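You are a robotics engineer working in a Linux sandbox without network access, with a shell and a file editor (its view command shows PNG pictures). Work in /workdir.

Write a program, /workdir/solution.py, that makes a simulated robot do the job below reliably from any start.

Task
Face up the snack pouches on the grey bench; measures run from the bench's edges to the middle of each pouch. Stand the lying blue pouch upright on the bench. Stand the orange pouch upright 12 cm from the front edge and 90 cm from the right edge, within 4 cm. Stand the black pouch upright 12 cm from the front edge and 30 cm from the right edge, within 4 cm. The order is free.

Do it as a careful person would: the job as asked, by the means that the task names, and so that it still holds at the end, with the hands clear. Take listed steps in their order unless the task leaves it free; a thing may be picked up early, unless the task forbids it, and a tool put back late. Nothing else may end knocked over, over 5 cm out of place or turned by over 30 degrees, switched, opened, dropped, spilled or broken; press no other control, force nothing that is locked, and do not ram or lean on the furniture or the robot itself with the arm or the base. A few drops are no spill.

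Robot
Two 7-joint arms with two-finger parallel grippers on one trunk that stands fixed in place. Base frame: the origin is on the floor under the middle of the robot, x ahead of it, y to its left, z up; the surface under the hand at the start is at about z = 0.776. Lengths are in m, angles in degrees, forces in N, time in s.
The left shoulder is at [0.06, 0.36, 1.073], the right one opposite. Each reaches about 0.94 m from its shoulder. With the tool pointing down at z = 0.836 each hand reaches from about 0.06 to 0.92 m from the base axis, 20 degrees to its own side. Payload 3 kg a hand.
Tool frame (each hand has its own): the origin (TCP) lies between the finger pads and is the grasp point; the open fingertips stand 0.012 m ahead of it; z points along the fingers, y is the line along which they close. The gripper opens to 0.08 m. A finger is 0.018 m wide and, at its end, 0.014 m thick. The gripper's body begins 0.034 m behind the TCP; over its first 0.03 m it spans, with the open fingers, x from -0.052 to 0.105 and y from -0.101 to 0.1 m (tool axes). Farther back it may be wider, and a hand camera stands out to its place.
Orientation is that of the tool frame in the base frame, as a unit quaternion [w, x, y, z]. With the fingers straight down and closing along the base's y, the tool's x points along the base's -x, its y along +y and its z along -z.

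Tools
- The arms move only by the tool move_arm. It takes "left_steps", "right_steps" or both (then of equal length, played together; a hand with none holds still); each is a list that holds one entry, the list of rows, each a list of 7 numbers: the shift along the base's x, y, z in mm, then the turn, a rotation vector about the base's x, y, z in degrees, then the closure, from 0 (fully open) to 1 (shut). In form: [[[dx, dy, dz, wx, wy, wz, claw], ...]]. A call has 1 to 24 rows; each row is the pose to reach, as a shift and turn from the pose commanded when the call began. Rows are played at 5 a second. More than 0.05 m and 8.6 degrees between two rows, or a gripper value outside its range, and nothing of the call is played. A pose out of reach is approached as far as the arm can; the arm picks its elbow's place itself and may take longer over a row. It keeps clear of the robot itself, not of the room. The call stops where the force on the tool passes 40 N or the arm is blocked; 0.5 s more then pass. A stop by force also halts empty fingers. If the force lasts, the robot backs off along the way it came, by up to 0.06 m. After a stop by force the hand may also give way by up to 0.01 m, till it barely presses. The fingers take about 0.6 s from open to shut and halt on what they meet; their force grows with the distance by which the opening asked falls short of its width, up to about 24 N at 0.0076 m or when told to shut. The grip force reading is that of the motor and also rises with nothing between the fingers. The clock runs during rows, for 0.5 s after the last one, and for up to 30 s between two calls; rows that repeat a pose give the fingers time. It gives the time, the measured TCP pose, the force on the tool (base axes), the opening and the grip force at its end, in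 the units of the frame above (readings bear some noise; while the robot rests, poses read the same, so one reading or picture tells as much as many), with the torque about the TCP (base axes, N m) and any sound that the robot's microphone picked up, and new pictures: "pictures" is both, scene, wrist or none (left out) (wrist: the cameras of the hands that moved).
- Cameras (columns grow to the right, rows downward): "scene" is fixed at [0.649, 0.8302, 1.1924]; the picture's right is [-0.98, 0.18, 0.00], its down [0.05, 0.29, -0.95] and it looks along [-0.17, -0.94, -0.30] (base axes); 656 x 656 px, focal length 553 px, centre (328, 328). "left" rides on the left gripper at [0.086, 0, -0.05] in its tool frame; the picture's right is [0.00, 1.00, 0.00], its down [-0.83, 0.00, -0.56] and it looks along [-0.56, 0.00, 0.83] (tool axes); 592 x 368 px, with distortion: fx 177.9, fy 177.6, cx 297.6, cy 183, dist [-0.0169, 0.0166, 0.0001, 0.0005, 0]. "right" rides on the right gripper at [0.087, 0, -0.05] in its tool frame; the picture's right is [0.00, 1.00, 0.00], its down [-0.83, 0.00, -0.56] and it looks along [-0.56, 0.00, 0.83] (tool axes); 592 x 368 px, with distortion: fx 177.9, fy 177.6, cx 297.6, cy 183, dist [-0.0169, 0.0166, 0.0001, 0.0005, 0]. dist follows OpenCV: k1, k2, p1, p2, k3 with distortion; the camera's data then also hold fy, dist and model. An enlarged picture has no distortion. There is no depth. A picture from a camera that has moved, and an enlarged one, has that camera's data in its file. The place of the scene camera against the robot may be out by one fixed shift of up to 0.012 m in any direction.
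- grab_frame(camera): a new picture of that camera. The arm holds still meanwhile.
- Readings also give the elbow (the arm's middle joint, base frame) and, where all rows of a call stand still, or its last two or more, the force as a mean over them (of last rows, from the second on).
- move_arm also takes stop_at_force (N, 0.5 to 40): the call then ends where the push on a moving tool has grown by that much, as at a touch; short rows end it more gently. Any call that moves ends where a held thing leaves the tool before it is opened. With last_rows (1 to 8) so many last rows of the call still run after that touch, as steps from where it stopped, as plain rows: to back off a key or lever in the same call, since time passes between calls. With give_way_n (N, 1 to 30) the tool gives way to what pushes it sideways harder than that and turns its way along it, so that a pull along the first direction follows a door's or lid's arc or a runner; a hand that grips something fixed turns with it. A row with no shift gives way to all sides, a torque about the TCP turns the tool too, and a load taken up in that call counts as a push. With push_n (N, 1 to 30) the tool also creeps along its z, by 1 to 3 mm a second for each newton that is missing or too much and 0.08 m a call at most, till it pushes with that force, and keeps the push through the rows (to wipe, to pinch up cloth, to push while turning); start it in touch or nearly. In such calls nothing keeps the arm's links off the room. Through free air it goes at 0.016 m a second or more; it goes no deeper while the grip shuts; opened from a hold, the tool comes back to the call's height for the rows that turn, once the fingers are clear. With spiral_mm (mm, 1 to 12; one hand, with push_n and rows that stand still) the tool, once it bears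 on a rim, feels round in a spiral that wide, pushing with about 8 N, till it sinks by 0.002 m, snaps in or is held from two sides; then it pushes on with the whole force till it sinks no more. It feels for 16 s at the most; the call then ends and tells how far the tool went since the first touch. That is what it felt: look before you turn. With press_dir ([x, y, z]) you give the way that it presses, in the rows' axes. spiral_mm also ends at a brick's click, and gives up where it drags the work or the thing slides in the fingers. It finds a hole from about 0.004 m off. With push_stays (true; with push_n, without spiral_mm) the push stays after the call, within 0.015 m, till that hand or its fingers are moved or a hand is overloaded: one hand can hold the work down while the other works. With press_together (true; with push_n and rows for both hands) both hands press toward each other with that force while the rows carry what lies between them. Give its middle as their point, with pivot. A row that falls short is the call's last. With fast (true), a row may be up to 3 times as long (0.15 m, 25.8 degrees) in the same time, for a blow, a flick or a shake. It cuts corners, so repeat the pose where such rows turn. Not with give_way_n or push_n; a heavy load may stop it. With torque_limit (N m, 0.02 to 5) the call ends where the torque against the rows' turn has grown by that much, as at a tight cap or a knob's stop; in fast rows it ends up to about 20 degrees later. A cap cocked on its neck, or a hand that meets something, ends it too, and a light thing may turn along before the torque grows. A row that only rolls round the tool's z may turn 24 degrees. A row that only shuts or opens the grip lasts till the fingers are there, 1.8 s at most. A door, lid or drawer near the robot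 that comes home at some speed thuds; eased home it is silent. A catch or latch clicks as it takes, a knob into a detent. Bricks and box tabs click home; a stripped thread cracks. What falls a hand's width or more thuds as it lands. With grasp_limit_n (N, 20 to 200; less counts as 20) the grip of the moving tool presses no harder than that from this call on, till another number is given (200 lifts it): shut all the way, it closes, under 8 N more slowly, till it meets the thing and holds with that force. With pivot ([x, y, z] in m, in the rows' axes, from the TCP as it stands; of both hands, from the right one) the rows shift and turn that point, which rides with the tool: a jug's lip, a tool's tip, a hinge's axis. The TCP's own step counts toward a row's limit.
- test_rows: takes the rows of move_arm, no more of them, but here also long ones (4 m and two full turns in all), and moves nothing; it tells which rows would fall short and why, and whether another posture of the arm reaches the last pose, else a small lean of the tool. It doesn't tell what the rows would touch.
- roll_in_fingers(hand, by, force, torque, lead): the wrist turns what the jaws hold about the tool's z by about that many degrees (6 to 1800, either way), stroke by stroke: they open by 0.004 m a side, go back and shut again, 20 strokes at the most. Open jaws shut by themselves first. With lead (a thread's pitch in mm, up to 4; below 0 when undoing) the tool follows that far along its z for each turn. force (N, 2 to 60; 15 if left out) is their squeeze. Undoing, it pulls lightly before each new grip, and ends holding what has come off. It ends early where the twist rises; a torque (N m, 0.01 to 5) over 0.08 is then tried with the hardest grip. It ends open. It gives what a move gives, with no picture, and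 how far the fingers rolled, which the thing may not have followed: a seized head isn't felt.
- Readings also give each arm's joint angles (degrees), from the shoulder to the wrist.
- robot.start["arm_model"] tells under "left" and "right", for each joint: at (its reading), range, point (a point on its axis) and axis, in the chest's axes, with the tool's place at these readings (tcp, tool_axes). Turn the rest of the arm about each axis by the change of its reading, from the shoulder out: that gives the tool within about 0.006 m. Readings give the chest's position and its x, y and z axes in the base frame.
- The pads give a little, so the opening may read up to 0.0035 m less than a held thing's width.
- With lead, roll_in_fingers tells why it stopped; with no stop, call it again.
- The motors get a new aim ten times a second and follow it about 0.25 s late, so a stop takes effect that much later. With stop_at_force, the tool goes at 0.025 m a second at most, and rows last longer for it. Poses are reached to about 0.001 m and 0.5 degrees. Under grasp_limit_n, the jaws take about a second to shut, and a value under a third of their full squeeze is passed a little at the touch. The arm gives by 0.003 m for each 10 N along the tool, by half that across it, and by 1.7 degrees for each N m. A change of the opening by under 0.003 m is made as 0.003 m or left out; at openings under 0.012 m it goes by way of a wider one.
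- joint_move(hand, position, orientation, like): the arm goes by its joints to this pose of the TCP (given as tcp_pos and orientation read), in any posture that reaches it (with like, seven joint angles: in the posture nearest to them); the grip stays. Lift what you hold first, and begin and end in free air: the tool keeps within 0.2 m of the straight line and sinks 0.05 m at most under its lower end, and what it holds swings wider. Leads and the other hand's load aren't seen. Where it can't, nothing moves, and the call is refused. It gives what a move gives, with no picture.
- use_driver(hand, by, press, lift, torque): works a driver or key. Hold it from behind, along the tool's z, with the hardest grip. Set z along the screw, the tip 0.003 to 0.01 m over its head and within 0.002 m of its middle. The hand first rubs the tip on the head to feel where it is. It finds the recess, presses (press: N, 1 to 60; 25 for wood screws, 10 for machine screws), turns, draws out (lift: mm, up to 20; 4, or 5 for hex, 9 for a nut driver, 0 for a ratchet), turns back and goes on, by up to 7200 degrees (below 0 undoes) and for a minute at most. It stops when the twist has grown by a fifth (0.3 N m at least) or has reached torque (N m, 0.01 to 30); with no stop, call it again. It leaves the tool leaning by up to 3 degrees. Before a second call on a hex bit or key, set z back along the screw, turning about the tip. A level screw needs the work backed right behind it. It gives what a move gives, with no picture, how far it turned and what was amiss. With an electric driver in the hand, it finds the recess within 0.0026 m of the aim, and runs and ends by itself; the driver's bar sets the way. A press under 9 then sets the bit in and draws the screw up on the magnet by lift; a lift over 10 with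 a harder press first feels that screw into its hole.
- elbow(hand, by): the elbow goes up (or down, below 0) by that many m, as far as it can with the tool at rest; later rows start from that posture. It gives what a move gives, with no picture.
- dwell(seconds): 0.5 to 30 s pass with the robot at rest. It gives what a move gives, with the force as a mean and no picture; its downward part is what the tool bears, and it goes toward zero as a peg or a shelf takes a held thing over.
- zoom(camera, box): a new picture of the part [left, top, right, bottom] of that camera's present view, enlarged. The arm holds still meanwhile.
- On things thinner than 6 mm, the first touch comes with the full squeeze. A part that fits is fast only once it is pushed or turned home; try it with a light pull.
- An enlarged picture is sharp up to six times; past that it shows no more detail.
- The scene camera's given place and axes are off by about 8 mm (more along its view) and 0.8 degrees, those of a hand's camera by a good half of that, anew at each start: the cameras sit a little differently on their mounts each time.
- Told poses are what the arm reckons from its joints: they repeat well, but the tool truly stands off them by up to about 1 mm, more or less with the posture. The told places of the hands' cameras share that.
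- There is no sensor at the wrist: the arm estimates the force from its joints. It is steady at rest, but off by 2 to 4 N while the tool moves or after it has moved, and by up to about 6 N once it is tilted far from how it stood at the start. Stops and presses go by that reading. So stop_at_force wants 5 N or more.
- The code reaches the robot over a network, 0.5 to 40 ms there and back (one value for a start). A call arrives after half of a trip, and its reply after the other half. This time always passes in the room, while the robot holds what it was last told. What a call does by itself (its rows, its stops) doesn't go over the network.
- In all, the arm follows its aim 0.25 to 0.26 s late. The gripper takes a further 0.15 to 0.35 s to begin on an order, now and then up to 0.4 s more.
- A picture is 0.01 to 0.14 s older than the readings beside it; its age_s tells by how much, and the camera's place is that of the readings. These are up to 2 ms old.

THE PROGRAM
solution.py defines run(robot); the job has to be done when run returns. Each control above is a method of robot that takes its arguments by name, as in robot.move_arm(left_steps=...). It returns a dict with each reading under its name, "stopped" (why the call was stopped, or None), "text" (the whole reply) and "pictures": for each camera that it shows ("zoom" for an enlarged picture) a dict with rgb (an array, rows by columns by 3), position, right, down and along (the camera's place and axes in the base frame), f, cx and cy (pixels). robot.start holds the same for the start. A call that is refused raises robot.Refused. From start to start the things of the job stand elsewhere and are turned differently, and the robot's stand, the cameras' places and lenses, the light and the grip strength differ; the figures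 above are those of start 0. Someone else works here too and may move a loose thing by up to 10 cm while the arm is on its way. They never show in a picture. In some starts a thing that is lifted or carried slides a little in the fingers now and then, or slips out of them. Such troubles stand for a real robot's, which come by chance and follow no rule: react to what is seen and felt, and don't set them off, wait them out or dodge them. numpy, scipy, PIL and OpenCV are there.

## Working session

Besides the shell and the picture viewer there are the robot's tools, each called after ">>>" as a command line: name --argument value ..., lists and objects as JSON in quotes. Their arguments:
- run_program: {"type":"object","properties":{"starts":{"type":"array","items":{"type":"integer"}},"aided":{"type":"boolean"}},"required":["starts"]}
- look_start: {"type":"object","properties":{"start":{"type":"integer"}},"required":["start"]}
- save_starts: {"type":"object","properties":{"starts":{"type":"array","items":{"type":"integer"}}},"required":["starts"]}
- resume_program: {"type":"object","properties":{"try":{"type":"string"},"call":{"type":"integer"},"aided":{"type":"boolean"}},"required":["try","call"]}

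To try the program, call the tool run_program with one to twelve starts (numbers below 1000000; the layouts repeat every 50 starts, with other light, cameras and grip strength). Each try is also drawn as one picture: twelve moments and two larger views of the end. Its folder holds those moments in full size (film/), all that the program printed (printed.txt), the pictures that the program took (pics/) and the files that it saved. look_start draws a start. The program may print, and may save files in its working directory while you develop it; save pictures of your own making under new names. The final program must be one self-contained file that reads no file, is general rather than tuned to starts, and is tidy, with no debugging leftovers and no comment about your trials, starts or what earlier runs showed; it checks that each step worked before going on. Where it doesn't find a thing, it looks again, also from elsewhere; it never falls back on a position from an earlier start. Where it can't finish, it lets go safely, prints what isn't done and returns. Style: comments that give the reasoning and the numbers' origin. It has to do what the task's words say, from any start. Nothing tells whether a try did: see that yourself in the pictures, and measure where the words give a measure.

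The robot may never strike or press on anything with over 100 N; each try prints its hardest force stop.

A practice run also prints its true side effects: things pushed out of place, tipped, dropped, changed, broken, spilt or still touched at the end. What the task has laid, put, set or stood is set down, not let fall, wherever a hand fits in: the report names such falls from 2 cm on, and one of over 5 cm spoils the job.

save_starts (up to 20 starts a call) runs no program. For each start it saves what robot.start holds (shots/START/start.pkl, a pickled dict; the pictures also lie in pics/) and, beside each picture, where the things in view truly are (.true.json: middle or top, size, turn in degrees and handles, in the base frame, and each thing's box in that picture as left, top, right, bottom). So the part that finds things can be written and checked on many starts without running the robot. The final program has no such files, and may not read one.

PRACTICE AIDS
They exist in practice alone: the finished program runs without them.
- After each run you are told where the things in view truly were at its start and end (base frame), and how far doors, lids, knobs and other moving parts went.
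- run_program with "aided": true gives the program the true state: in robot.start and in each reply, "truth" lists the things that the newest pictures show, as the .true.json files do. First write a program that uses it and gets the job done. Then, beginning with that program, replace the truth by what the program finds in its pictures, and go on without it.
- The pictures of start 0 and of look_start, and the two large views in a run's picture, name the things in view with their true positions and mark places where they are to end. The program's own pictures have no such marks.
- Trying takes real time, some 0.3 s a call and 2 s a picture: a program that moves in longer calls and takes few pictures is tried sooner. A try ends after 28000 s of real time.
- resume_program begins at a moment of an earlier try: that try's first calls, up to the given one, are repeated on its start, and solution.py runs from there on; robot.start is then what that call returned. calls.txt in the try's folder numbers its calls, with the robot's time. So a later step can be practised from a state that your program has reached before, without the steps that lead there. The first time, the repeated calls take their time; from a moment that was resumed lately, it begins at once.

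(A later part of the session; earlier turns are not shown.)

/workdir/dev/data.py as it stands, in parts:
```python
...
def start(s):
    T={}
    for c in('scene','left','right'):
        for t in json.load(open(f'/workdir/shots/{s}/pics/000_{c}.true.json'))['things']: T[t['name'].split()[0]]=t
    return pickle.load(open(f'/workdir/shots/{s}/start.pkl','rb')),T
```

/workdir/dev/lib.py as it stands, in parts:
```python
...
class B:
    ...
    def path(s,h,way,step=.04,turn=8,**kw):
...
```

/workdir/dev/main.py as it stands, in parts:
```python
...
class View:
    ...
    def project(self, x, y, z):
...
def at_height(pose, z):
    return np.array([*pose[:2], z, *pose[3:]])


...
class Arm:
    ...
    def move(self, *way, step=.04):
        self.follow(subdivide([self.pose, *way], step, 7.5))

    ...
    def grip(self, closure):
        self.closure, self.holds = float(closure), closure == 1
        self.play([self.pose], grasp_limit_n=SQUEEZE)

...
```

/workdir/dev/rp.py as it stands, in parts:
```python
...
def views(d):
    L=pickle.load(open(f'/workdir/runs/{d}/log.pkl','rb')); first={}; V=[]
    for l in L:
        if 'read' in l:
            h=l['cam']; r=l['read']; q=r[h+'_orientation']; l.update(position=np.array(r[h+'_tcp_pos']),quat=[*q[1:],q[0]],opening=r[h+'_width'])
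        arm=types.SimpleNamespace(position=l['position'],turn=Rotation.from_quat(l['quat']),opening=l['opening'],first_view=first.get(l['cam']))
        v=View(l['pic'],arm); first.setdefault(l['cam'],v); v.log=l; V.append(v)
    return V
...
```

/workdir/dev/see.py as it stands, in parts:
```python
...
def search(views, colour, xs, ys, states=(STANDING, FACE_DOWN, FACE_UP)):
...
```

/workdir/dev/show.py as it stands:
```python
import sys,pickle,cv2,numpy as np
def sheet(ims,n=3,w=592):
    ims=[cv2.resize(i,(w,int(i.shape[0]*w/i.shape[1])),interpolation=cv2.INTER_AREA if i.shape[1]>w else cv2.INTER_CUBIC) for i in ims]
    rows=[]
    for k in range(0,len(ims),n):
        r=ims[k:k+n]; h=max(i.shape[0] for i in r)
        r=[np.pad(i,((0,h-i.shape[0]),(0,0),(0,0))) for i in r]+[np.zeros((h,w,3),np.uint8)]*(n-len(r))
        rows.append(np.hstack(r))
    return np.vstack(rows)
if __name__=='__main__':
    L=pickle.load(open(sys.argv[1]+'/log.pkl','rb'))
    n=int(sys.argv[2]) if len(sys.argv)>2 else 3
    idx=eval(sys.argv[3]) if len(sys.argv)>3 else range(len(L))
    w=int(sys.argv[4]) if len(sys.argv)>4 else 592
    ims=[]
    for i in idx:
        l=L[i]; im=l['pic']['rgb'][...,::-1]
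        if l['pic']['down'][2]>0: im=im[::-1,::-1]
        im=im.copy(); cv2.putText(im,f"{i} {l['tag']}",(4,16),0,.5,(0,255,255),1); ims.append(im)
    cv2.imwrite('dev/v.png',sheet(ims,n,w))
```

```bash
cd /workdir; grep -B14 -A8 "SETBACK" runs/028_start109/events.txt | cut -c1-260 | sed 's/ratl.*pudi/pudi/' | head -60; python3 dev/grips.py runs/028_* | cut -c1-170
```

```text
  99.2     r [0.433, 0.109, 0.826, 89.634, -55.158, -0.26] F [-3.5, -0.8, -4.0] w 0.0561 0.7 q [77, 32, -18, 121, -92, 38, 56, -0.42, -0.39, -0.08]  aloo [0.542, 0.114, 0.803] top 0.848 | pudi [0.843, -0.354, 0.917] top 1
  99.2 > pinch
 103.0     r [0.433, 0.109, 0.825, 89.634, -55.158, -0.26] F [-3.3, -1.0, -3.6] w 0.0017 22.4 q [77, 32, -18, 121, -92, 38, 56, -0.25, -0.42, -0.04]  aloo [0.552, 0.115, 0.809] top 0.848 | pudi [0.843, -0.354, 0.917] top 
 107.2     r [0.709, 0.111, 1.034, 89.919, -9.978, -0.088] F [-2.3, -0.6, 2.8] w 0.0017 22.0 q [37, 49, 0, 52, -6, 71, -51, -0.17, -0.26, 0.09]  aloo [0.717, 0.115, 0.915] top 1.061 | pudi [0.843, -0.354, 0.917] top 1.058
 108.5     r [0.71, 0.11, 1.081, 89.919, -9.897, -0.169] F [-1.0, 0.5, -3.9] w 0.0017 22.1 q [37, 52, 0, 40, -6, 80, -52, -0.21, -0.12, -0.07]  aloo [0.713, 0.109, 0.945] top 1.094 | pudi [0.843, -0.354, 0.917] top 1.058
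 108.5 > set_down
 109.3     r [0.71, 0.11, 1.077, 89.756, -9.978, -0.102] F [-1.3, -0.3, -4.9] w 0.0017 22.3 q [37, 51, 0, 42, -6, 79, -52, -0.08, -0.1, 0.0]  aloo [0.711, 0.108, 0.932] top 1.084 | pudi [0.843, -0.354, 0.917] top 1.058
 110.2     r [0.71, 0.11, 1.071, 90.326, -9.984, 0.272] F [-1.7, 0.7, -2.3] w 0.0017 22.3 q [37, 51, 0, 43, -7, 78, -52, -0.14, -0.32, 0.1]  aloo [0.71, 0.107, 0.927] top 1.078 | pudi [0.843, -0.354, 0.917] top 1.058
 111.0     r [0.71, 0.11, 1.067, 89.837, -9.567, -0.338] F [-2.7, 0.2, -2.3] w 0.0017 22.8 q [37, 51, 1, 44, -6, 78, -52, -0.06, -0.4, 0.08]  aloo [0.713, 0.107, 0.923] top 1.074 | pudi [0.843, -0.354, 0.917] top 1.058
 111.0 > let_go
 112.1     r [0.71, 0.11, 1.067, 89.919, -9.574, -0.331] F [-2.2, 0.7, 1.2] w 0.0158 0.1 q [37, 51, 1, 44, -6, 78, -52, -0.1, -0.2, -0.03]  aloo [0.701, 0.101, 0.916] top 1.058 | pudi [0.843, -0.354, 0.917] top 1.058
 113.5     r [0.71, 0.11, 1.067, 89.756, -9.493, -0.264] F [-2.1, 0.7, 1.2] w 0.0601 0.0 q [37, 51, 1, 44, -6, 78, -52, -0.1, -0.19, -0.03]  aloo [0.697, 0.102, 0.916] top 1.056 | pudi [0.843, -0.354, 0.917] top 1.058
 113.5 look 14 left aloo [0.699, 0.102, 0.916] top 1.056 | pudi [0.843, -0.354, 0.917] top 1.058
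 115.5     r [0.709, 0.109, 1.101, 89.919, -9.655, -0.413] F [-1.5, -1.1, 1.9] w 0.0601 0.1 q [37, 57, 0, 28, -6, 87, -53, 0.12, -0.17, 0.04]  aloo [0.699, 0.102, 0.916] top 1.056 | pudi [0.843, -0.354, 0.917] top 1.058
 115.5 SETBACK let_go the right hand fell short
 115.5 SETBACK stand_up the right hand fell short
 115.5 > recover
 116.3     r [0.709, 0.109, 1.101, 89.919, -9.655, -0.413] F [-1.4, -0.9, 1.9] w 0.0601 0.0 q [37, 57, 0, 28, -6, 87, -53, 0.1, -0.16, 0.04]  aloo [0.699, 0.102, 0.916] top 1.057 | pudi [0.843, -0.354, 0.917] top 1.058
 116.3 > survey
 117.3     r [0.706, 0.108, 1.112, 89.919, -9.735, -0.494] F [-1.2, 0.7, 0.6] w 0.0601 0.0 q [37, 58, 0, 24, -5, 90, -53, -0.18, -0.16, -0.02]  aloo [0.699, 0.102, 0.916] top 1.057 | pudi [0.843, -0.354, 0.917] top 1.058
 123.0     r [0.33, -0.242, 1.304, 13.534, -0.101, -13.522] F [-1.1, -0.5, 2.7] w 0.0601 0.0 q [13, -53, 6, 131, 4, 88, 4, 0.03, -0.05, -0.08]  aloo [0.699, 0.102, 0.916] top 1.057 | pudi [0.843, -0.354, 0.917] top 1.058
 123.9     r [0.301, -0.24, 1.32, 0.0, 0.23, -15.742] F [-0.8, 0.0, -0.8] w 0.0601 0.0 q [9, -58, 11, 131, 5, 91, 16, -0.08, -0.18, -0.04]  aloo [0.699, 0.102, 0.916] top 1.057 | pudi [0.843, -0.354, 0.917] top 1.058
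 123.9 look 15 left aloo [0.699, 0.102, 0.916] top 1.057 | pudi [0.843, -0.354, 0.917] top 1.058
 123.9 look 16 right aloo [0.699, 0.102, 0.916] top 1.057 | pudi [0.843, -0.354, 0.917] top 1.058
028_start100 orange sq 35.2 w 0 15 15 0 0 0 0 0 0 0 0 8                  rel z 1.043 mid 0.917 top 1.064 | 1/1.060 1/1.059 1/1.059 
028_start100 blue   sq 22.0 w 17 0 0 0 0 0 0 0 0                         rel z 1.051 mid 0.917 top 1.066 | -1/1.066 -13/1.058 -12/1.057 
028_start100 black  sq 21.8 w 15 17 17 0 0 0 0 0 0 0 0 0 0               rel z 1.043 mid 0.917 top 1.061 | -3/1.061 -5/1.058 -4/1.059 
028_start102 orange sq 26.2 w 16 16 12 12 12 12 12 12 12 12 16 12 16     rel z 1.038 mid 0.917 top 1.059 | -2/1.059 -1/1.059 -1/1.059 
028_start102 blue   sq 26.3 w 16 16 16 12 12 12 12 12 12                 rel z 1.05 mid 0.919 top 1.068 | -4/1.061 -13/1.056 -11/1.057 
028_start102 black  sq 26.5 w 16 12 12 12 8 12 12 12 8 0 0 0 0           rel z 1.037 mid 0.916 top 1.059 | -2/1.061 -6/1.058 -6/1.059 
028_start105 orange sq 25.6 w 12 17 12 12 12 12 12 12 12 12 14 14 14     rel z 1.041 mid 0.917 top 1.067 | 3/1.059 2/1.059 2/1.059 
028_start105 blue   sq 25.9 w 17 17 14 17 14 14 14                       rel z 1.061 mid 0.918 top 1.067 | -10/1.058 -16/1.055 -12/1.056 
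028_start105 black  sq 26.6 w 17 12 12 12 12 12 14 14 12 12 12 12 12     rel z 1.036 mid 0.919 top 1.062 | -8/1.058 -7/1.059 -6/1.059 
028_start108 orange sq 22.2 w 14 17 15 13 17 15 15 17 15 15              rel z 1.052 mid 0.92 top 1.074 | 0/1.059 -1/1.059 -1/1.059 
028_start108 orange sq 22.4 w 18 18 18 13 13 13 13 13 13                 rel z 1.057 mid 0.927 top 1.075 | 1/1.060 1/1.059 1/1.059 
028_start108 blue   sq 22.2 w 13 8 10 8 10 11 8 10                       rel z 1.055 mid 0.917 top 1.063 | -12/1.057 -13/1.055 -9/1.056 
028_start108 black  sq 22.6 w 15 17 8 17 17 15 17 15 15 17               rel z 1.053 mid 0.917 top 1.06 | -5/1.059 -8/1.059 -60/1.059 
028_start108 black  sq 22.1 w 15 15 14 13 13 13 13 13 13 13 13 13 13     rel z 1.038 mid 0.918 top 1.065 | -2/1.060 -4/1.059 -5/1.059 
028_start109 orange sq 21.1 w 17 17 17 13 13 13 13 13 13 13 13 13 0      rel z 1.037 mid 0.916 top 1.061 | 0/1.060 1/1.059 1/1.059 
028_start109 blue   sq 22.4 w 17 17 17 17 17 17                          rel z 1.067 mid 0.923 top 1.074 | -12/1.058 -16/1.056 -14/1.056 
028_start109 black  sq 21.0 w 17 17 13 13 13 13 13 13 13 13 13 13 13     rel z 1.038 mid 0.916 top 1.059 | -3/1.059 -3/1.058 -4/1.058 
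028_start68  orange sq 21.6 w 16 18 6 0 0 0 0 0                          rel z 1.062 mid 0.927 top 1.08 | 0/1.060 2/1.059 2/1.059 
028_start68  orange sq 20.9 w 16 14 18 16 16 16 14 12 12 12 14 16 12     rel z 1.037 mid 0.917 top 1.066 | 0/1.060 0/1.059 0/1.059 
028_start68  blue   sq 21.4 w 18 18 16 16 16 16 12 12                    rel z 1.055 mid 0.918 top 1.063 | -9/1.057 -18/1.054 -9/1.058 
028_start68  black  sq 20.9 w 16 16 14 14 14 16 16 14 16 16 14 12 14 16 12 rel z 1.027 mid 0.917 top 1.062 | -4/1.059 -5/1.059 -5/1.059 
028_start74  orange sq 22.1 w 18 18 18 14 14 14 14 14 14 14 14 14        rel z 1.043 mid 0.917 top 1.065 | -1/1.060 -1/1.059 -1/1.059 
028_start74  blue   sq 43.2 w 18 18 18 18 18 18 18 18 18                 rel z 1.051 mid 0.917 top 1.062 | -14/1.057 -14/1.056 -9/1.057 
028_start74  black  sq 22.8 w 18 18 18 18 18 18 18 18 10 18 14 14 14 18  rel z 1.036 mid 0.917 top 1.062 | -1/1.059 -3/1.059 -3/1.059 
028_start75  orange sq 28.0 w 14 14 8 0 8 5 7 5 5 10 7 10                rel z 1.042 mid 0.917 top 1.059 | -1/1.059 0/1.059 0/1.059 
028_start75  blue   sq 27.8 w 14 18 12 12 11 11 14 17 16                 rel z 1.051 mid 0.917 top 1.065 | -3/1.060 -12/1.056 -10/1.057 
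028_start75  black  sq 28.0 w 14 14 12 10 10 7 14 14 14 12 12 12 12 12   rel z 1.033 mid 0.919 top 1.065 | -6/1.058 -3/1.059 -4/1.059 
028_start76  orange sq 42.6 w 8 15 15 13 17 15 15 15 15 15 15            rel z 1.053 mid 0.917 top 1.067 | 1/1.059 1/1.058 1/1.058 
028_start76  blue   sq 43.1 w 9 17 15 13 2 2 6 6                         rel z 1.057 mid 0.917 top 1.064 | -3/1.059 -8/1.058 -11/1.057 
028_start76  black  sq 21.8 w 15 15 15 17 15 15 15 17 17                 rel z 1.057 mid 0.917 top 1.064 | -5/1.059 -5/1.058 -5/1.058 
028_start77  orange sq 19.4 w 17 14 17 14 14 17 17 17 17 17 17           rel z 1.052 mid 0.916 top 1.063 | 1/1.063 0/1.060 0/1.059 
028_start77  blue   sq 18.8 w 17 17 17 14 17 17 17 17 17                 rel z 1.052 mid 0.918 top 1.066 | -12/1.058 -17/1.055 -11/1.057 
028_start77  black  sq 18.7 w 17 17 14 6 8 8 11 11 17 17 17 17 17        rel z 1.038 mid 0.918 top 1.063 | -6/1.059 -6/1.059 -5/1.059 
028_start78  orange sq 42.8 w 14 14 14 8 17 17 17 17 17 17 14 14         rel z 1.041 mid 0.917 top 1.062 | -1/1.059 0/1.059 0/1.059 
028_start78  blue   sq 21.9 w 17 17 14 8 6 8 8 8                         rel z 1.055 mid 0.917 top 1.062 | -10/1.058 -18/1.054 -9/1.058 
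028_start78  black  sq 23.8 w 17 14 14 14 14 14 14 14 17 17 17 17 14 14  rel z 1.033 mid 0.918 top 1.062 | -5/1.059 -8/1.058 -7/1.059 
028_start79  orange sq 24.6 w 13 6 6 10 6 10 10 10 10 6 6 10 13          rel z 1.037 mid 0.917 top 1.061 | -1/1.059 -2/1.059 -2/1.059 
028_start79  blue   sq 25.7 w 19 19 19 16 16 16 16                       rel z 1.061 mid 0.918 top 1.065 | -9/1.058 -12/1.057 -12/1.057 
028_start79  black  sq 26.5 w 13 13 13 6 6 6 0 0 0 0 10                  rel z 1.047 mid 0.919 top 1.075 | -3/1.062 -4/1.059 -5/1.059 
028_start79  black  sq 27.1 w 6 13 13 13 13 13 13 13 13 13 13 13 10 6 10 rel z 1.028 mid 0.918 top 1.071 | -3/1.062 -5/1.060 -6/1.059 
028_start79  black  sq 20.5 w 19 19 19 19 16 19 16 16 16 16 16 13 13     rel z 1.037 mid 0.917 top 1.066 | -4/1.061 -6/1.059 -6/1.059 
```

```bash
cd /workdir; awk '$1>195 && $1<213' runs/028_start108/events.txt | sed -E 's/aloo [^|]*\|//; s/ratl [^|]*\|//; s/ q \[[^]]*\]//' | cut -c1-200; echo ======; grep -E "find black|look.*right" runs/028_start79/events.txt | sed -E 's/aloo [^|]*\|//; s/ratl [^|]*\|//' | tail -12;  grep -E "find orange|look.*right" runs/028_start108/events.txt | sed -E 's/aloo [^|]*\|//; s/pudi [^|]*//' | head -14; grep "< find_corner" runs/028_start{79,108,68}/events.txt
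```

```text
 195.3     r [0.467, -0.236, 1.064, 89.19, -0.324, -0.002] F [-0.8, -0.4, -1.0] w 0.0015 21.7    pudi [0.466, -0.235, 0.919] top 1.07
 196.0     r [0.467, -0.236, 1.058, 89.676, -0.162, -0.0] F [-0.9, -0.4, -0.1] w 0.0015 21.9    pudi [0.466, -0.235, 0.918] top 1.064
 196.8     r [0.467, -0.236, 1.053, 89.676, 0.486, 0.163] F [-0.4, -0.4, 0.9] w 0.0017 21.9    pudi [0.465, -0.235, 0.917] top 1.06
 196.8 > let_go
 197.9     r [0.467, -0.236, 1.052, 89.676, 0.486, 0.163] F [-0.3, -0.5, 1.1] w 0.0157 0.1    pudi [0.46, -0.235, 0.917] top 1.059
 199.2     r [0.467, -0.236, 1.052, 89.676, 0.486, 0.163] F [-0.2, -0.4, 0.8] w 0.0603 0.0    pudi [0.457, -0.235, 0.917] top 1.059
 199.2 look 30 left   pudi [0.457, -0.235, 0.917] top 1.059
 201.2     r [0.467, -0.236, 1.098, 89.676, 0.405, 0.244] F [-1.7, 0.7, 0.0] w 0.0603 0.0    pudi [0.405, -0.221, 0.917] top 1.059
 201.2 look 31 left   pudi [0.404, -0.221, 0.916] top 1.058
 201.2 > drift
 201.2 < drift 0.05
 204.4     r [0.442, -0.236, 1.023, 89.676, 0.405, 0.244] F [-0.7, -0.2, -0.1] w 0.0603 0.1    pudi [0.408, -0.223, 0.917] top 1.058
 204.4 look 32 left   pudi [0.408, -0.223, 0.917] top 1.058
 206.8     r [0.442, -0.236, 1.098, 89.676, 0.486, 0.163] F [-2.5, -0.4, -0.4] w 0.0603 0.0    pudi [0.409, -0.224, 0.917] top 1.058
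 206.8 look 33 left   pudi [0.409, -0.224, 0.917] top 1.058
 206.8 > drift
 206.8 < drift 0.0
 206.8 > survey
 211.6     r [0.301, -0.24, 1.319, -0.347, 0.049, -16.098] F [-0.1, -0.2, 0.9] w 0.0603 0.0    pudi [0.409, -0.224, 0.917] top 1.058
 211.6 look 34 left   pudi [0.409, -0.224, 0.917] top 1.058
 211.6 look 35 right   pudi [0.409, -0.224, 0.917] top 1.058
 211.6 find orange standing [0.47, 0.365] -177 b 0 fit 0.65 sc 0.081
 211.6 find blue standing [0.597, 0.056] -176 b 0.024 fit 0.53 sc 0.073
 211.6 find black standing [0.418, -0.226] -178 b 0.012 fit 0.46 sc 0.047
 211.6 > next_plan
 211.6 > reaches
 211.6 < reaches True
 211.6 < next_plan ('right', 'black', np.float64(inf), np.float64(-2.3), [0.411, -0.227, 1.028, -88.487, 0.0, -0.0], [0.468, -0.235, 1.082, -90.0, 0.0, -0.0])
 211.6 > carry
======
  80.5 look 12 right   pudi [0.787, -0.32, 0.917] top 1.058
  82.3 look 13 right   pudi [0.787, -0.32, 0.917] top 1.058
  86.5 look 14 right   pudi [0.787, -0.32, 0.917] top 1.058
  93.4 look 15 right   pudi [0.787, -0.32, 0.917] top 1.058
 122.0 look 19 right   pudi [0.787, -0.32, 0.917] top 1.058
 122.0 find black standing [0.774, -0.321] 76 b 0.012 fit 0.53 sc 0.022
 162.6 look 25 right   pudi [0.518, -0.296, 0.917] top 1.059
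 162.6 find black standing [0.527, -0.304] -171 b 0.012 fit 0.49 sc 0.054
 200.7 look 31 right   pudi [0.515, -0.302, 0.917] top 1.059
 200.7 find black standing [0.525, -0.308] -171 b 0.012 fit 0.50 sc 0.055
 237.7 look 37 right   pudi [0.516, -0.285, 0.917] top 1.059
 237.7 find black standing [0.527, -0.293] -173 b 0.012 fit 0.51 sc 0.059
   5.7 look 1 right  ratl [0.725, 0.265, 0.917] top 1.059 | 
  12.6 look 2 right  ratl [0.725, 0.265, 0.917] top 1.059 | 
  20.6 look 4 right  ratl [0.725, 0.265, 0.917] top 1.059 | 
  20.6 find orange standing [0.716, 0.255] 80 b 0.012 fit 0.69 sc 0.050
  30.1 look 5 right  ratl [0.725, 0.265, 0.917] top 1.059 | 
  33.5 look 6 right  ratl [0.725, 0.265, 0.917] top 1.059 | 
  52.0 look 7 right  ratl [0.468, 0.343, 0.917] top 1.059 | 
  54.0 look 8 right  ratl [0.468, 0.343, 0.917] top 1.059 | 
  58.8 look 10 right  ratl [0.468, 0.343, 0.917] top 1.059 | 
  58.8 find orange standing [0.47, 0.338] -176 b 0 fit 0.64 sc 0.085
  67.6 look 11 right  ratl [0.468, 0.343, 0.917] top 1.059 | 
  70.9 look 12 right  ratl [0.468, 0.343, 0.917] top 1.059 | 
  83.3 look 13 right  ratl [0.469, 0.372, 0.917] top 1.059 | 
  85.4 look 14 right  ratl [0.469, 0.372, 0.917] top 1.059 | 
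runs/028_start79/events.txt:  13.6 < find_corner [ 0.40091701 -0.58234316]
runs/028_start108/events.txt:  12.6 < find_corner [ 0.34805307 -0.53549562]
runs/028_start68/events.txt:  12.3 < find_corner [ 0.39849621 -0.53373113]
```

```bash
cd /workdir; cat > dev/crop.py <<'E'
import sys
sys.path.insert(0,'/workdir/dev')
from rp import *
V=views(sys.argv[1]); xy=eval(sys.argv[2]); ims=[]
for i in map(int,sys.argv[3:]):
    v=V[i]; u,w=v.project(*np.array([[*xy,.97]]).T); u,w=int(np.clip(u[0],70,520)),int(np.clip(w[0],70,297))
    ims.append(cv2.resize(v.picture['rgb'][w-70:w+70,u-70:u+70,::-1],None,fx=3,fy=3,interpolation=cv2.INTER_CUBIC)[::-1,::-1])
cv2.imwrite('/workdir/dev/v.png',np.hstack(ims))
E
python3 dev/crop.py 028_start108 "(.46,-.235)" 30 31 32; ls runs/028_start108/film; grep -n "" runs/028_start108/calls.txt | sed -n 112,132p
```

```text
00_0s.png
01_20s.png
02_41s.png
03_52s.png
04_73s.png
05_90s.png
06_109s.png
07_133s.png
08_160s.png
09_182s.png
10_216s.png
11_246s.png
112:112 192.5 s move_arm
113:113 193.2 s move_arm
114:114 193.9 s move_arm
115:115 194.6 s move_arm
116:116 195.3 s move_arm
117:117 196.0 s move_arm
118:118 196.8 s move_arm
119:119 197.9 s move_arm
120:120 199.2 s move_arm
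121:121 199.2 s grab_frame
122:122 201.2 s move_arm
123:123 201.2 s grab_frame
124:124 204.4 s move_arm
125:125 204.4 s grab_frame
126:126 206.8 s move_arm
127:127 206.8 s grab_frame
128:128 211.6 s move_arm
129:129 211.6 s grab_frame
130:130 211.8 s grab_frame
131:131 216.5 s test_rows
132:132 220.8 s move_arm
```

View /workdir/dev/v.png

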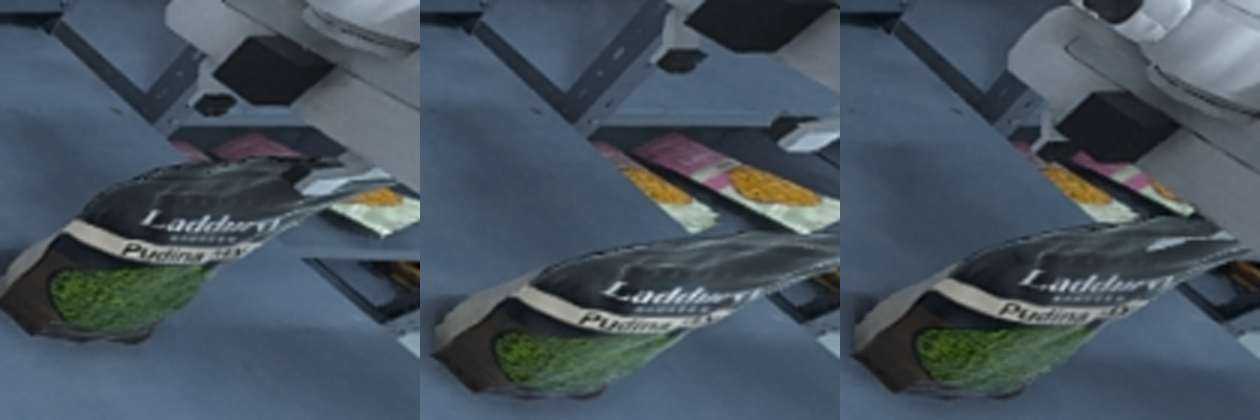

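```bash
cd /workdir; python3 dev/grips.py runs/02[1-5]_* 2>/dev/null | awk -F'|' '{n=split($2,a," "); split(a[n],b,"/"); split(a[2],c,"/"); if (b[1]>24||b[1]<-24||b[2]>1.07||b[2]<1.04) print}' | cut -c1-170; python3 dev/grips.py runs/02[1358]_* | wc -l; cat dev/grips.py
cat > dev/x_rel.py <<'E'


def run(robot):
    side = min(('left', 'right'), key=lambda s: robot.start[s + '_tcp_pos'][2])
    arm = Arm(robot, side); arm.closure = 1.
    pose = arm.pose
    def tell(tag):
        r = robot.grab_frame(camera='left' if side == 'right' else 'right')
        t = min((x for x in r['truth'] if 'pouch' in x['name']), key=lambda x: np.hypot(*(np.array(x['centre'][:2]) - pose[:2])))
        print(f"{tag:8s} hand {np.round((arm.pose[:3]-pose[:3])*1000).astype(int)} w {arm.opening} Fz {arm.upward_force} pouch {np.round((np.array(t['centre'][:2])-pose[:2])*1000).astype(int)} z {t['centre'][2]} top {t.get('top_z')}")
    tell('start')
    arm.grip(.8); tell('.8')
    arm.grip(.25); tell('.25')
    for dz in np.arange(.005, .051, .005):
        arm.move(at_height(pose, pose[2] + dz)); tell('up')
E
cat dev/main.py dev/x_rel.py > solution.py
```

```text
021_start20  black  sq 34.8 w 15 0 0 0 0 0 0 0 0 0 0 0 0 0               rel z 1.022 mid 0.912 top 1.028 | -4/1.031 -7/1.033 -7/1.034 SLIP
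021_start20  black  sq 34.9 w 19 15 0 0 0 0 0 0 0 0 0 0 0 0 0            rel z 1.022 mid 0.915 top 1.036 | -4/1.035 -14/1.030 -1/1.040 SLIP
021_start21  blue   sq 34.3 w 13 13 10 10 10 0 0 0                       rel z 1.055 mid 0.917 top 1.064 | 0/1.065 11/1.066 29/1.110 
021_start24  black  sq 21.0 w 15 19 11 2 2 6 13 8 2 8 8                  rel z 1.052 mid 0.921 top 1.072 | -3/1.060 -9/1.059 -48/1.062 
022_start1          sq 33.4 w 14 11 12 0 0 0 0 0 0 0 0                   rel z 1.048 mid 0.814 top 0.852 | 0/0.852 0/0.852 0/0.852 
022_start14         sq 30.4 w 10 14 9 7 9 9 9 9 9 9                      rel z 1.057 mid 0.814 top 0.852 | 0/0.852 0/0.852 0/0.852 
022_start2   blue   sq 22.1 w 18 15 18 17 17 17 15 15 17 15 17 15 15     rel z 1.03 mid 0.925 top 1.064 | -3/1.053 -29/1.054 -173/0.848 
022_start25         sq 43.2 w 12 0 0 0 0 0 0                             rel z 1.062 mid 0.92 top 1.07 | 0/1.068 -58/1.041 -201/0.848 
022_start26         sq 26.8 w 18 16 16 12 12 12 12 12 12 12 8 0 0 11     rel z 1.037 mid 0.814 top 0.852 | 0/0.852 0/0.852 0/0.852 
022_start28         sq 41.2 w 12 15 9 9 9 6 9 9 9 6 6 6 9 6 3            rel z 1.028 mid 0.814 top 0.852 | 0/0.852 0/0.852 0/0.852 
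022_start28  blue   sq 41.1 w 15 3 0 0 0 0                               rel z 1.065 mid 0.917 top 1.059 | -3/1.057 -3/1.057 -4/1.056 SLIP
022_start3          sq 28.8 w 14 4 11 7 7 7 7 7 7 7 7 7 7 7              rel z 1.032 mid 0.814 top 0.852 | 0/0.852 0/0.852 0/0.852 
023_start28  blue   sq 20.7 w 15 15 15 15 15 15 15 12 12 15 19           rel z 1.043 mid 0.919 top 1.07 | -18/1.058 -27/1.055 -25/1.057 
024_start12  black  sq 32.1 w 0 0 0 0 0 0 0 0 0 0 0 0 0 0 0              rel z 1.022 mid 0.802 top 0.856 | 0/0.856 0/0.856 0/0.856 
024_start12  black  sq 31.5 w 0 0 0 0 0 0 0 0 0 0 0 0 0 0 0              rel z 1.023 mid 0.802 top 0.856 | 0/0.856 0/0.856 0/0.856 SLIP
024_start12  black  sq 32.0 w 0 0 0 0 0 0 0 0 0 0 0 0 0 0 0              rel z 1.022 mid 0.802 top 0.856 | 0/0.856 0/0.856 0/0.856 SLIP
024_start14         sq 18.5 w 14 19 17 19 19 19 19 19 19 19 17 17        rel z 1.046 mid 0.814 top 0.852 | 0/0.852 0/0.852 0/0.852 
024_start14  black  sq 18.9 w 15 17 17 17 17 15 17 19 17 17              rel z 1.047 mid 0.917 top 1.068 | 1/1.067 10/1.061 15/1.103 
024_start19  blue   sq 20.6 w 16 19 19 16 19 16 19 19                    rel z 1.054 mid 0.929 top 1.074 | -5/1.066 -35/1.066 -192/0.849 
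024_start2   blue   sq 21.9 w 13 0 0 0 0 0 0 0 0 0 0                     rel z 1.042 mid 0.918 top 1.066 | 2/1.065 -33/1.062 -25/1.057 
024_start3          sq 28.6 w 14 14 14 14 14 18 14 14 18 14 14 11 14     rel z 1.036 mid 0.814 top 0.852 | 0/0.852 0/0.852 0/0.852 
024_start3   blue   sq 24.1 w 18 14 14 14 14 14 14 14 14 18              rel z 1.046 mid 0.934 top 1.079 | -4/1.075 -200/0.850 -199/0.849 
024_start3   blue   sq 28.0 w 18 18 18 18 18 18 18 18 18 18 14           rel z 1.04 mid 0.926 top 1.064 | -4/1.057 -32/1.058 -146/0.953 
024_start8          sq 20.1 w 17 17 19 17 17 17 17 17 17 17 17 17 17     rel z 1.037 mid 0.814 top 0.852 | 0/0.852 0/0.852 0/0.852 
025_start60  blue   sq 18.4 w 16 10 13 14 14 14 14 14 14 13 10           rel z 1.042 mid 0.917 top 1.068 | -25/1.056 -43/1.058 -61/1.057 
152
import sys,re,glob
for d in sys.argv[1:]:
    L=open(d+'/events.txt').read().split('\n')
    i=0
    while i<len(L):
        if '> pinch' in L[i]:
            rows=[];j=i+1; rel=None; end=None; mode='carry'
            col=None
            for k in range(i,-1,-1):
                m=re.search(r"next_plan \('\w+', '(\w+)'",L[k])
                if m: col=m.group(1);break
            key={'blue':'aloo','orange':'ratl','black':'pudi',None:'aloo'}[col]
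            post=[]
            while j<len(L) and '> survey' not in L[j]:
                if '> let_go' in L[j]: rel=len(rows)
                m=re.search(r'\[([^\]]*)\] F \[([^\]]*)\] w ([\d.]+) ([\d.]+)',L[j])
                t=re.search(key+r' \[([^\]]*)\] top ([\d.]+)',L[j])
                if m and t: rows.append((eval(m.group(1)),eval(m.group(2)),float(m.group(3)),float(m.group(4)),eval(t.group(1)),float(t.group(2)),'left the tool' in L[j]))
                j+=1
            if rel:
                h=rows[:rel]; p=rows[rel:]
                x0=h[-1][4][0]
                print(d[5:].ljust(12),(col or '').ljust(6),'sq',h[0][3],'w',' '.join(str(int(round(r[2]*1e4))) for r in h).ljust(42),'rel z',h[-1][0][2],'mid',h[-1][4][2],'top',h[-1][5],'|',' '.join(f"{(r[4][0]-x0)*1e3:.0f}/{r[5]:.3f}" for r in p[:3]),'SLIP' if any(r[6] for r in h) else '')
            i=j
        i+=1
```

>>> resume_program --try "028_start108" --call 118 --aided true

```text
start 108: the program ran to its end; ended at 206 s after 25 calls; force stops 0; side effects: none; picture: runs/029_start108/film.png
truly, at the start (base frame, m): aloo sev pouch middle [0.549, 0.03, 0.814], turned -90.0 degrees; filling bench top [0.75, 0.31, 0.776], turned -90.0 degrees; ratlami sev pouch middle [0.725, 0.265, 0.917], turned 172.0 degrees; pudina mix pouch middle [0.708, -0.386, 0.917], turned 161.0 degrees; lid middle [0.675, 0.515, 0.835], turned -88.0 degrees; food box middle [0.675, 0.515, 0.806], turned -88.0 degrees; vanilla round pack middle [0.47, 0.6, 0.798], turned -90.0 degrees
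truly, at the end (base frame, m): aloo sev pouch middle [0.597, 0.056, 0.916]; filling bench top [0.75, 0.31, 0.776], turned -90.0 degrees; ratlami sev pouch middle [0.469, 0.372, 0.917]; pudina mix pouch middle [0.422, -0.228, 0.917]
truly, parts that move: scanner clear key slides from 0 (shut) to 3 (open) mm: -0 at the start, -0 to -0 on the way, -0 at the end; print key slides from 0 (shut) to 3 (open) mm: -0 at the start, -0 to -0 on the way, -0 at the end
start    hand [0 0 0] w 0.0017 Fz 0.9 pouch [-2  1] z 0.917 top 1.06
.8       hand [ 0  0 -1] w 0.0157 Fz 1.1 pouch [-7  1] z 0.917 top 1.059
.25      hand [ 0  0 -1] w 0.0603 Fz 0.7 pouch [-10   1] z 0.917 top 1.059
up       hand [0 0 5] w 0.0603 Fz -1.0 pouch [-10   1] z 0.918 top 1.065
up       hand [0 0 9] w 0.0603 Fz -1.3 pouch [-11   2] z 0.918 top 1.069
up       hand [ 0  1 15] w 0.0603 Fz -2.5 pouch [-12   2] z 0.919 top 1.075
up       hand [ 0  0 19] w 0.0603 Fz -2.7 pouch [-13   2] z 0.921 top 1.079
up       hand [ 0  1 24] w 0.0603 Fz -2.9 pouch [-32   6] z 0.922 top 1.084
up       hand [ 0  0 32] w 0.0603 Fz 0.4 pouch [-45   8] z 0.917 top 1.059
up       hand [ 0  0 35] w 0.0603 Fz 0.4 pouch [-47   8] z 0.917 top 1.058
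up       hand [ 0  0 40] w 0.0603 Fz 0.8 pouch [-44   8] z 0.917 top 1.059
up       hand [ 0  0 45] w 0.0603 Fz 0.5 pouch [-46   8] z 0.917 top 1.058
up       hand [ 0  0 50] w 0.0603 Fz 0.5 pouch [-45   8] z 0.917 top 1.059
```

```bash
cd /workdir; cat > dev/relf.py <<'E'
import sys,re,glob,numpy as np
D=[]
for d in sorted(glob.glob('runs/02[1358]_*')):
    L=open(d+'/events.txt').read().split('\n')
    for i,l in enumerate(L):
        if '> let_go' in l:
            F=[eval(m.group(1))[2] for x in L[i:i+8] if (m:=re.search(r' F \[([^\]]*)\]',x))][:3]
            if len(F)==3:
                D.append(F[2]-F[1])
                if D[-1]<-1.8: print(d,l[:7],F)
D=np.array(D); print(len(D),D.mean(),D.std(),np.percentile(D,[1,5,25,50,75,95,99]))
for d,k in (('021_start21',1),('021_start24',None),('025_start60',None),('022_start25',None),('024_start14',None),('024_start2',None),('023_start28',None)):
    L=open(f'runs/{d}/events.txt').read().split('\n'); C=open(f'runs/{d}/calls.txt').read().split('\n')
    out=[];col=None
    for l in L:
        if m:=re.search(r"next_plan \('\w+', '(\w+)'",l): col=m.group(1)
        if '> let_go' in l:
            t=l.split()[0]; out.append((col,t,[c.split()[0] for c in C if f' {t} s move' in c]))
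    print(d,out)
E
python3 dev/relf.py
```

```text
runs/021_start0   93.7  [0.9, 0.9, -2.2]
runs/021_start0  141.6  [0.4, 0.4, -1.9]
runs/021_start18   92.9  [1.3, 1.5, -1.1]
runs/021_start18  133.5  [2.2, 2.2, -1.3]
runs/021_start19   41.2  [0.6, 0.0, -2.1]
runs/021_start19   92.5  [1.9, 2.0, -1.8]
runs/021_start21   92.2  [1.5, 0.5, -2.2]
runs/021_start22  138.6  [1.6, 0.7, -1.4]
runs/021_start24   45.0  [0.9, 0.9, -2.7]
runs/023_start1  177.6  [1.9, 1.9, -0.5]
runs/023_start10   93.7  [2.6, 2.5, 0.3]
runs/023_start12   96.6  [1.7, 1.7, -0.8]
runs/023_start17   43.4  [1.1, 1.1, -0.8]
runs/023_start19  146.7  [-0.4, -0.5, -2.7]
runs/023_start21   96.5  [3.3, 3.4, 1.4]
runs/023_start21  138.3  [2.1, 2.1, -0.2]
runs/023_start22   41.7  [1.7, 1.7, -0.4]
runs/023_start22   95.5  [3.4, 3.2, -0.1]
runs/023_start25   98.2  [1.3, 2.0, -1.0]
runs/023_start28  144.7  [1.8, 1.8, -1.5]
runs/023_start4   45.2  [1.9, 1.1, -2.0]
runs/023_start4  148.3  [0.1, 0.1, -2.3]
runs/025_start52  147.5  [1.0, 1.0, -0.9]
runs/025_start53   38.6  [3.2, 2.6, -0.3]
runs/025_start55   93.7  [0.5, 0.4, -1.7]
runs/025_start57   94.5  [1.4, 1.4, -0.9]
runs/025_start58   43.0  [0.8, 0.8, -1.4]
runs/025_start60   41.1  [0.7, 0.8, -1.5]
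runs/025_start61   41.4  [-0.4, -0.4, -3.0]
runs/028_start100  183.2  [-0.8, -0.2, -2.7]
runs/028_start102  111.5  [0.5, 0.7, -2.9]
runs/028_start105   52.6  [1.8, 1.8, -0.2]
runs/028_start105  102.3  [0.1, 0.0, -2.0]
runs/028_start68  142.0  [0.3, 0.3, -3.0]
runs/028_start76   54.6  [-1.4, -1.4, -3.2]
runs/028_start76  107.5  [0.8, 0.8, -1.2]
runs/028_start76  147.2  [0.4, 0.4, -2.1]
runs/028_start78  107.2  [0.6, 0.7, -2.3]
152 -1.0967105263157897 1.1197637064623274 [-3.6   -3.1   -1.8   -1.    -0.3    0.7    0.949]
021_start21 [('orange', '40.7', ['27']), ('blue', '92.2', ['58']), ('black', '140.3', ['90'])]
021_start24 [('orange', '45.0', ['26']), ('blue', '118.0', ['70']), ('black', '160.5', ['94']), ('black', '200.7', ['123'])]
025_start60 [('orange', '41.1', ['28']), ('blue', '134.3', ['83']), ('black', '182.4', ['113'])]
022_start25 [(None, '48.2', ['30']), ('orange', '109.7', ['64']), ('blue', '159.5', ['97']), ('black', '199.7', ['124'])]
024_start14 [(None, '46.6', ['25']), ('orange', '111.0', ['54']), ('blue', '165.0', ['86']), ('blue', '264.1', ['148']), ('black', '373.4', ['219']), ('black', '445.3', ['259'])]
024_start2 [('orange', '36.7', ['23']), ('blue', '88.4', ['57']), ('black', '127.8', ['80'])]
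023_start28 [('orange', '45.9', ['27']), ('blue', '102.2', ['61']), ('black', '144.7', ['85'])]
```

```bash
cd /workdir; cat > dev/x_rel.py <<'E'


def run(robot):
    side = min(('left', 'right'), key=lambda s: robot.start[s + '_tcp_pos'][2])
    arm = Arm(robot, side); arm.closure = 1.
    pose = arm.pose
    def tell(tag):
        r = robot.dwell(seconds=.5) if tag == 'end' else None
        r = robot.grab_frame(camera='left' if side == 'right' else 'right')
        t = min((x for x in r['truth'] if 'pouch' in x['name']), key=lambda x: np.hypot(*(np.array(x['centre'][:2]) - pose[:2])))
        print(f"{tag:6s} hand {np.round((arm.pose[:3]-pose[:3])*1000).astype(int)} Fz {arm.upward_force} pouch {np.round((np.array(t['centre'][:2])-pose[:2])*1000).astype(int)} z {t['centre'][2]} top {t.get('top_z', t.get('foot_top_z'))}")
    tell('start')
    for step in STRATEGY:
        if step[0] == 'g': arm.grip(step[1])
        if step[0] == 'm': arm.move(pose + [step[1], 0, step[2], 0, 0, 0], step=.01)
        if step[0] == 'z': arm.move(at_height(pose, step[2]) + [step[1], 0, 0, 0, 0, 0], step=.01)
        tell(step[0] + str(step[1]))
    tell('end')
E
cat > dev/st.sh <<'E'
cat dev/main.py dev/x_rel.py > solution.py; echo "STRATEGY = $1" >> solution.py
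E
bash dev/st.sh "[('g',.8),('g',.25),('g',.75),('m',0,.025),('m',0,.05)]"
```

```text
(no output)
```

>>> resume_program --try "028_start108" --call 118 --aided true

```text
start 108: the program ran to its end; ended at 204 s after 13 calls; force stops 0; side effects: none; picture: runs/030_start108/film.png
truly, at the start (base frame, m): aloo sev pouch middle [0.549, 0.03, 0.814], turned -90.0 degrees; filling bench top [0.75, 0.31, 0.776], turned -90.0 degrees; ratlami sev pouch middle [0.725, 0.265, 0.917], turned 172.0 degrees; pudina mix pouch middle [0.708, -0.386, 0.917], turned 161.0 degrees; lid middle [0.675, 0.515, 0.835], turned -88.0 degrees; food box middle [0.675, 0.515, 0.806], turned -88.0 degrees; vanilla round pack middle [0.47, 0.6, 0.798], turned -90.0 degrees
truly, at the end (base frame, m): aloo sev pouch middle [0.597, 0.056, 0.916]; filling bench top [0.75, 0.31, 0.776], turned -90.0 degrees; ratlami sev pouch middle [0.469, 0.372, 0.917]; pudina mix pouch middle [0.46, -0.235, 0.917]
start  hand [0 0 0] Fz 0.9 pouch [-2  1] z 0.917 top 1.06
g0.8   hand [ 0  0 -1] Fz 0.9 pouch [-7  1] z 0.917 top 1.059
g0.25  hand [ 1  0 -1] Fz 0.7 pouch [-10   1] z 0.917 top 1.059
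g0.75  hand [ 0  0 -1] Fz 1.0 pouch [-5  1] z 0.917 top 1.059
m0     hand [ 0 -1 25] Fz -0.8 pouch [-7  2] z 0.917 top 1.058
m0     hand [ 0  1 50] Fz 0.4 pouch [-7  1] z 0.917 top 1.058
end    hand [ 0  1 50] Fz 0.4 pouch [-7  1] z 0.917 top 1.058
```

>>> resume_program --try "021_start24" --call 94 --aided true

```text
start 24: the program ran to its end; ended at 168 s after 13 calls; force stops 0; side effects: none; picture: runs/031_start24/film.png
truly, at the start (base frame, m): aloo sev pouch middle [0.549, -0.02, 0.814], turned -90.0 degrees; filling bench top [0.75, 0.26, 0.776], turned -90.0 degrees; ratlami sev pouch middle [0.704, 0.23, 0.917], turned -163.0 degrees; pudina mix pouch middle [0.731, -0.317, 0.917], turned 69.0 degrees; lid middle [0.675, 0.465, 0.835], turned -88.0 degrees; food box middle [0.675, 0.465, 0.806], turned -88.0 degrees; vanilla round pack middle [0.47, 0.55, 0.798], turned -90.0 degrees
truly, at the end (base frame, m): aloo sev pouch middle [0.606, 0.028, 0.916]; filling bench top [0.75, 0.26, 0.776], turned -90.0 degrees; ratlami sev pouch middle [0.474, 0.317, 0.917]; pudina mix pouch middle [0.455, -0.275, 0.917]
truly, parts that move: scanner clear key slides from 0 (shut) to 3 (open) mm: -0 at the start, -0 to -0 on the way, -0 at the end; print key slides from 0 (shut) to 3 (open) mm: -0 at the start, -0 to -0 on the way, -0 at the end
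start  hand [0 0 0] Fz -2.0 pouch [ 1 -5] z 0.921 top 1.072
g0.8   hand [0 0 0] Fz 0.2 pouch [ -2 -16] z 0.917 top 1.06
g0.25  hand [0 0 0] Fz 1.1 pouch [ -9 -16] z 0.917 top 1.059
g0.75  hand [0 0 0] Fz 1.5 pouch [ -1 -16] z 0.917 top 1.06
m0     hand [-1 -1 24] Fz -3.4 pouch [-12  -5] z 0.926 top 1.083
m0     hand [ 0  1 51] Fz -0.7 pouch [-17   8] z 0.917 top 1.06
end    hand [ 0  1 51] Fz -0.7 pouch [-19   6] z 0.917 top 1.059
```

>>> resume_program --try "021_start21" --call 58 --aided true

```text
start 21: the program ran to its end; ended at 100 s after 13 calls; force stops 0; side effects: none; picture: runs/032_start21/film.png
truly, at the start (base frame, m): aloo sev pouch middle [0.649, 0.08, 0.814], turned -90.0 degrees; ratlami sev pouch middle [0.768, 0.306, 0.917], turned 20.0 degrees; pudina mix pouch middle [0.815, -0.365, 0.917], turned -46.0 degrees; lid middle [0.775, 0.565, 0.835], turned -88.0 degrees; food box middle [0.775, 0.565, 0.806], turned -88.0 degrees
truly, at the end (base frame, m): aloo sev pouch middle [0.698, 0.053, 0.916]; filling bench top [0.85, 0.36, 0.776], turned -90.0 degrees; ratlami sev pouch middle [0.566, 0.421, 0.917]; pudina mix pouch middle [0.815, -0.365, 0.917], turned -46.0 degrees
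truly, parts that move: scanner clear key slides from 0 (shut) to 3 (open) mm: -0 at the start, -0 to -0 on the way, -0 at the end; print key slides from 0 (shut) to 3 (open) mm: -0 at the start, -0 to -0 on the way, -0 at the end
start  hand [0 0 0] Fz 1.8 pouch [-2  2] z 0.917 top 1.064
g0.8   hand [ 0  0 -1] Fz 1.6 pouch [1 2] z 0.918 top 1.065
g0.25  hand [ 0  0 -1] Fz 1.9 pouch [-12   7] z 0.916 top 1.057
g0.75  hand [ 1  0 -1] Fz 2.3 pouch [-14   7] z 0.916 top 1.056
m0     hand [ 0  0 26] Fz 1.5 pouch [-13   7] z 0.916 top 1.057
m0     hand [ 0  0 49] Fz 0.0 pouch [-13   7] z 0.916 top 1.057
end    hand [ 0  0 49] Fz 0.0 pouch [-13   7] z 0.916 top 1.057
```

>>> resume_program --try "025_start60" --call 83 --aided true

```text
start 60: the program ran to its end; ended at 142 s after 13 calls; force stops 0; side effects: none; picture: runs/033_start60/film.png
truly, at the start (base frame, m): aloo sev pouch middle [0.599, 0.08, 0.814], turned -90.0 degrees; ratlami sev pouch middle [0.77, 0.36, 0.917], turned -62.0 degrees; pudina mix pouch middle [0.776, -0.321, 0.917], turned -65.0 degrees
truly, at the end (base frame, m): aloo sev pouch middle [0.652, 0.117, 0.916]; filling bench top [0.8, 0.36, 0.776], turned -90.0 degrees; ratlami sev pouch middle [0.513, 0.422, 0.917]; pudina mix pouch middle [0.776, -0.321, 0.917], turned -65.0 degrees
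truly, parts that move: scanner clear key slides from 0 (shut) to 3 (open) mm: -0 at the start, -0 to -0 on the way, -0 at the end; print key slides from 0 (shut) to 3 (open) mm: -0 at the start, -0 to -0 on the way, -0 at the end; label printer switch slides from 0 (shut) to 12 (open) mm: 12 at the start, 12 to 12 on the way, 12 at the end; label printer lid turns from 0 (shut) to 105 (open) degrees: -0 at the start, -0 to -0 on the way, -0 at the end
start  hand [0 0 0] Fz 1.1 pouch [ 1 -2] z 0.917 top 1.068
g0.8   hand [ 0  0 -1] Fz 0.9 pouch [-12   6] z 0.916 top 1.056
g0.25  hand [ 0  0 -1] Fz 1.7 pouch [-23   5] z 0.915 top 1.054
g0.75  hand [ 0  0 -1] Fz 1.6 pouch [-16   6] z 0.916 top 1.056
m0     hand [ 0  0 24] Fz -0.8 pouch [-12   6] z 0.916 top 1.057
m0     hand [ 0  0 50] Fz -0.3 pouch [-12   6] z 0.916 top 1.057
end    hand [ 0  0 50] Fz -0.3 pouch [-12   6] z 0.916 top 1.057
```

>>> resume_program --try "022_start25" --call 97 --aided true

```text
start 25: the program ran to its end; ended at 168 s after 13 calls; force stops 0; side effects: none; picture: runs/034_start25/film.png
truly, at the start (base frame, m): aloo sev pouch middle [0.599, 0.03, 0.814], turned -90.0 degrees; filling bench top [0.8, 0.31, 0.776], turned -90.0 degrees; ratlami sev pouch middle [0.681, 0.208, 0.917], turned -11.0 degrees; pudina mix pouch middle [0.778, -0.276, 0.917], turned -38.0 degrees; lid middle [0.725, 0.515, 0.835], turned -88.0 degrees; vanilla round pack middle [0.52, 0.6, 0.798], turned -90.0 degrees; food box middle [0.725, 0.515, 0.806], turned -88.0 degrees
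truly, at the end (base frame, m): aloo sev pouch middle [0.65, 0.033, 0.916]; filling bench top [0.8, 0.31, 0.776], turned -90.0 degrees; ratlami sev pouch middle [0.516, 0.374, 0.917]; pudina mix pouch middle [0.778, -0.276, 0.917], turned -38.0 degrees
start  hand [0 0 0] Fz 1.4 pouch [1 0] z 0.917 top 1.065
g0.8   hand [ 0  1 -2] Fz 1.4 pouch [-12  -1] z 0.916 top 1.056
g0.25  hand [ 0  1 -2] Fz 1.4 pouch [-9 -1] z 0.916 top 1.057
g0.75  hand [ 0  1 -2] Fz 1.4 pouch [-12  -1] z 0.916 top 1.056
m0     hand [ 0  0 26] Fz -1.3 pouch [-9 -1] z 0.916 top 1.057
m0     hand [ 0  0 49] Fz 0.4 pouch [-9 -1] z 0.916 top 1.056
end    hand [ 0  0 49] Fz 0.4 pouch [-9 -1] z 0.916 top 1.056
```

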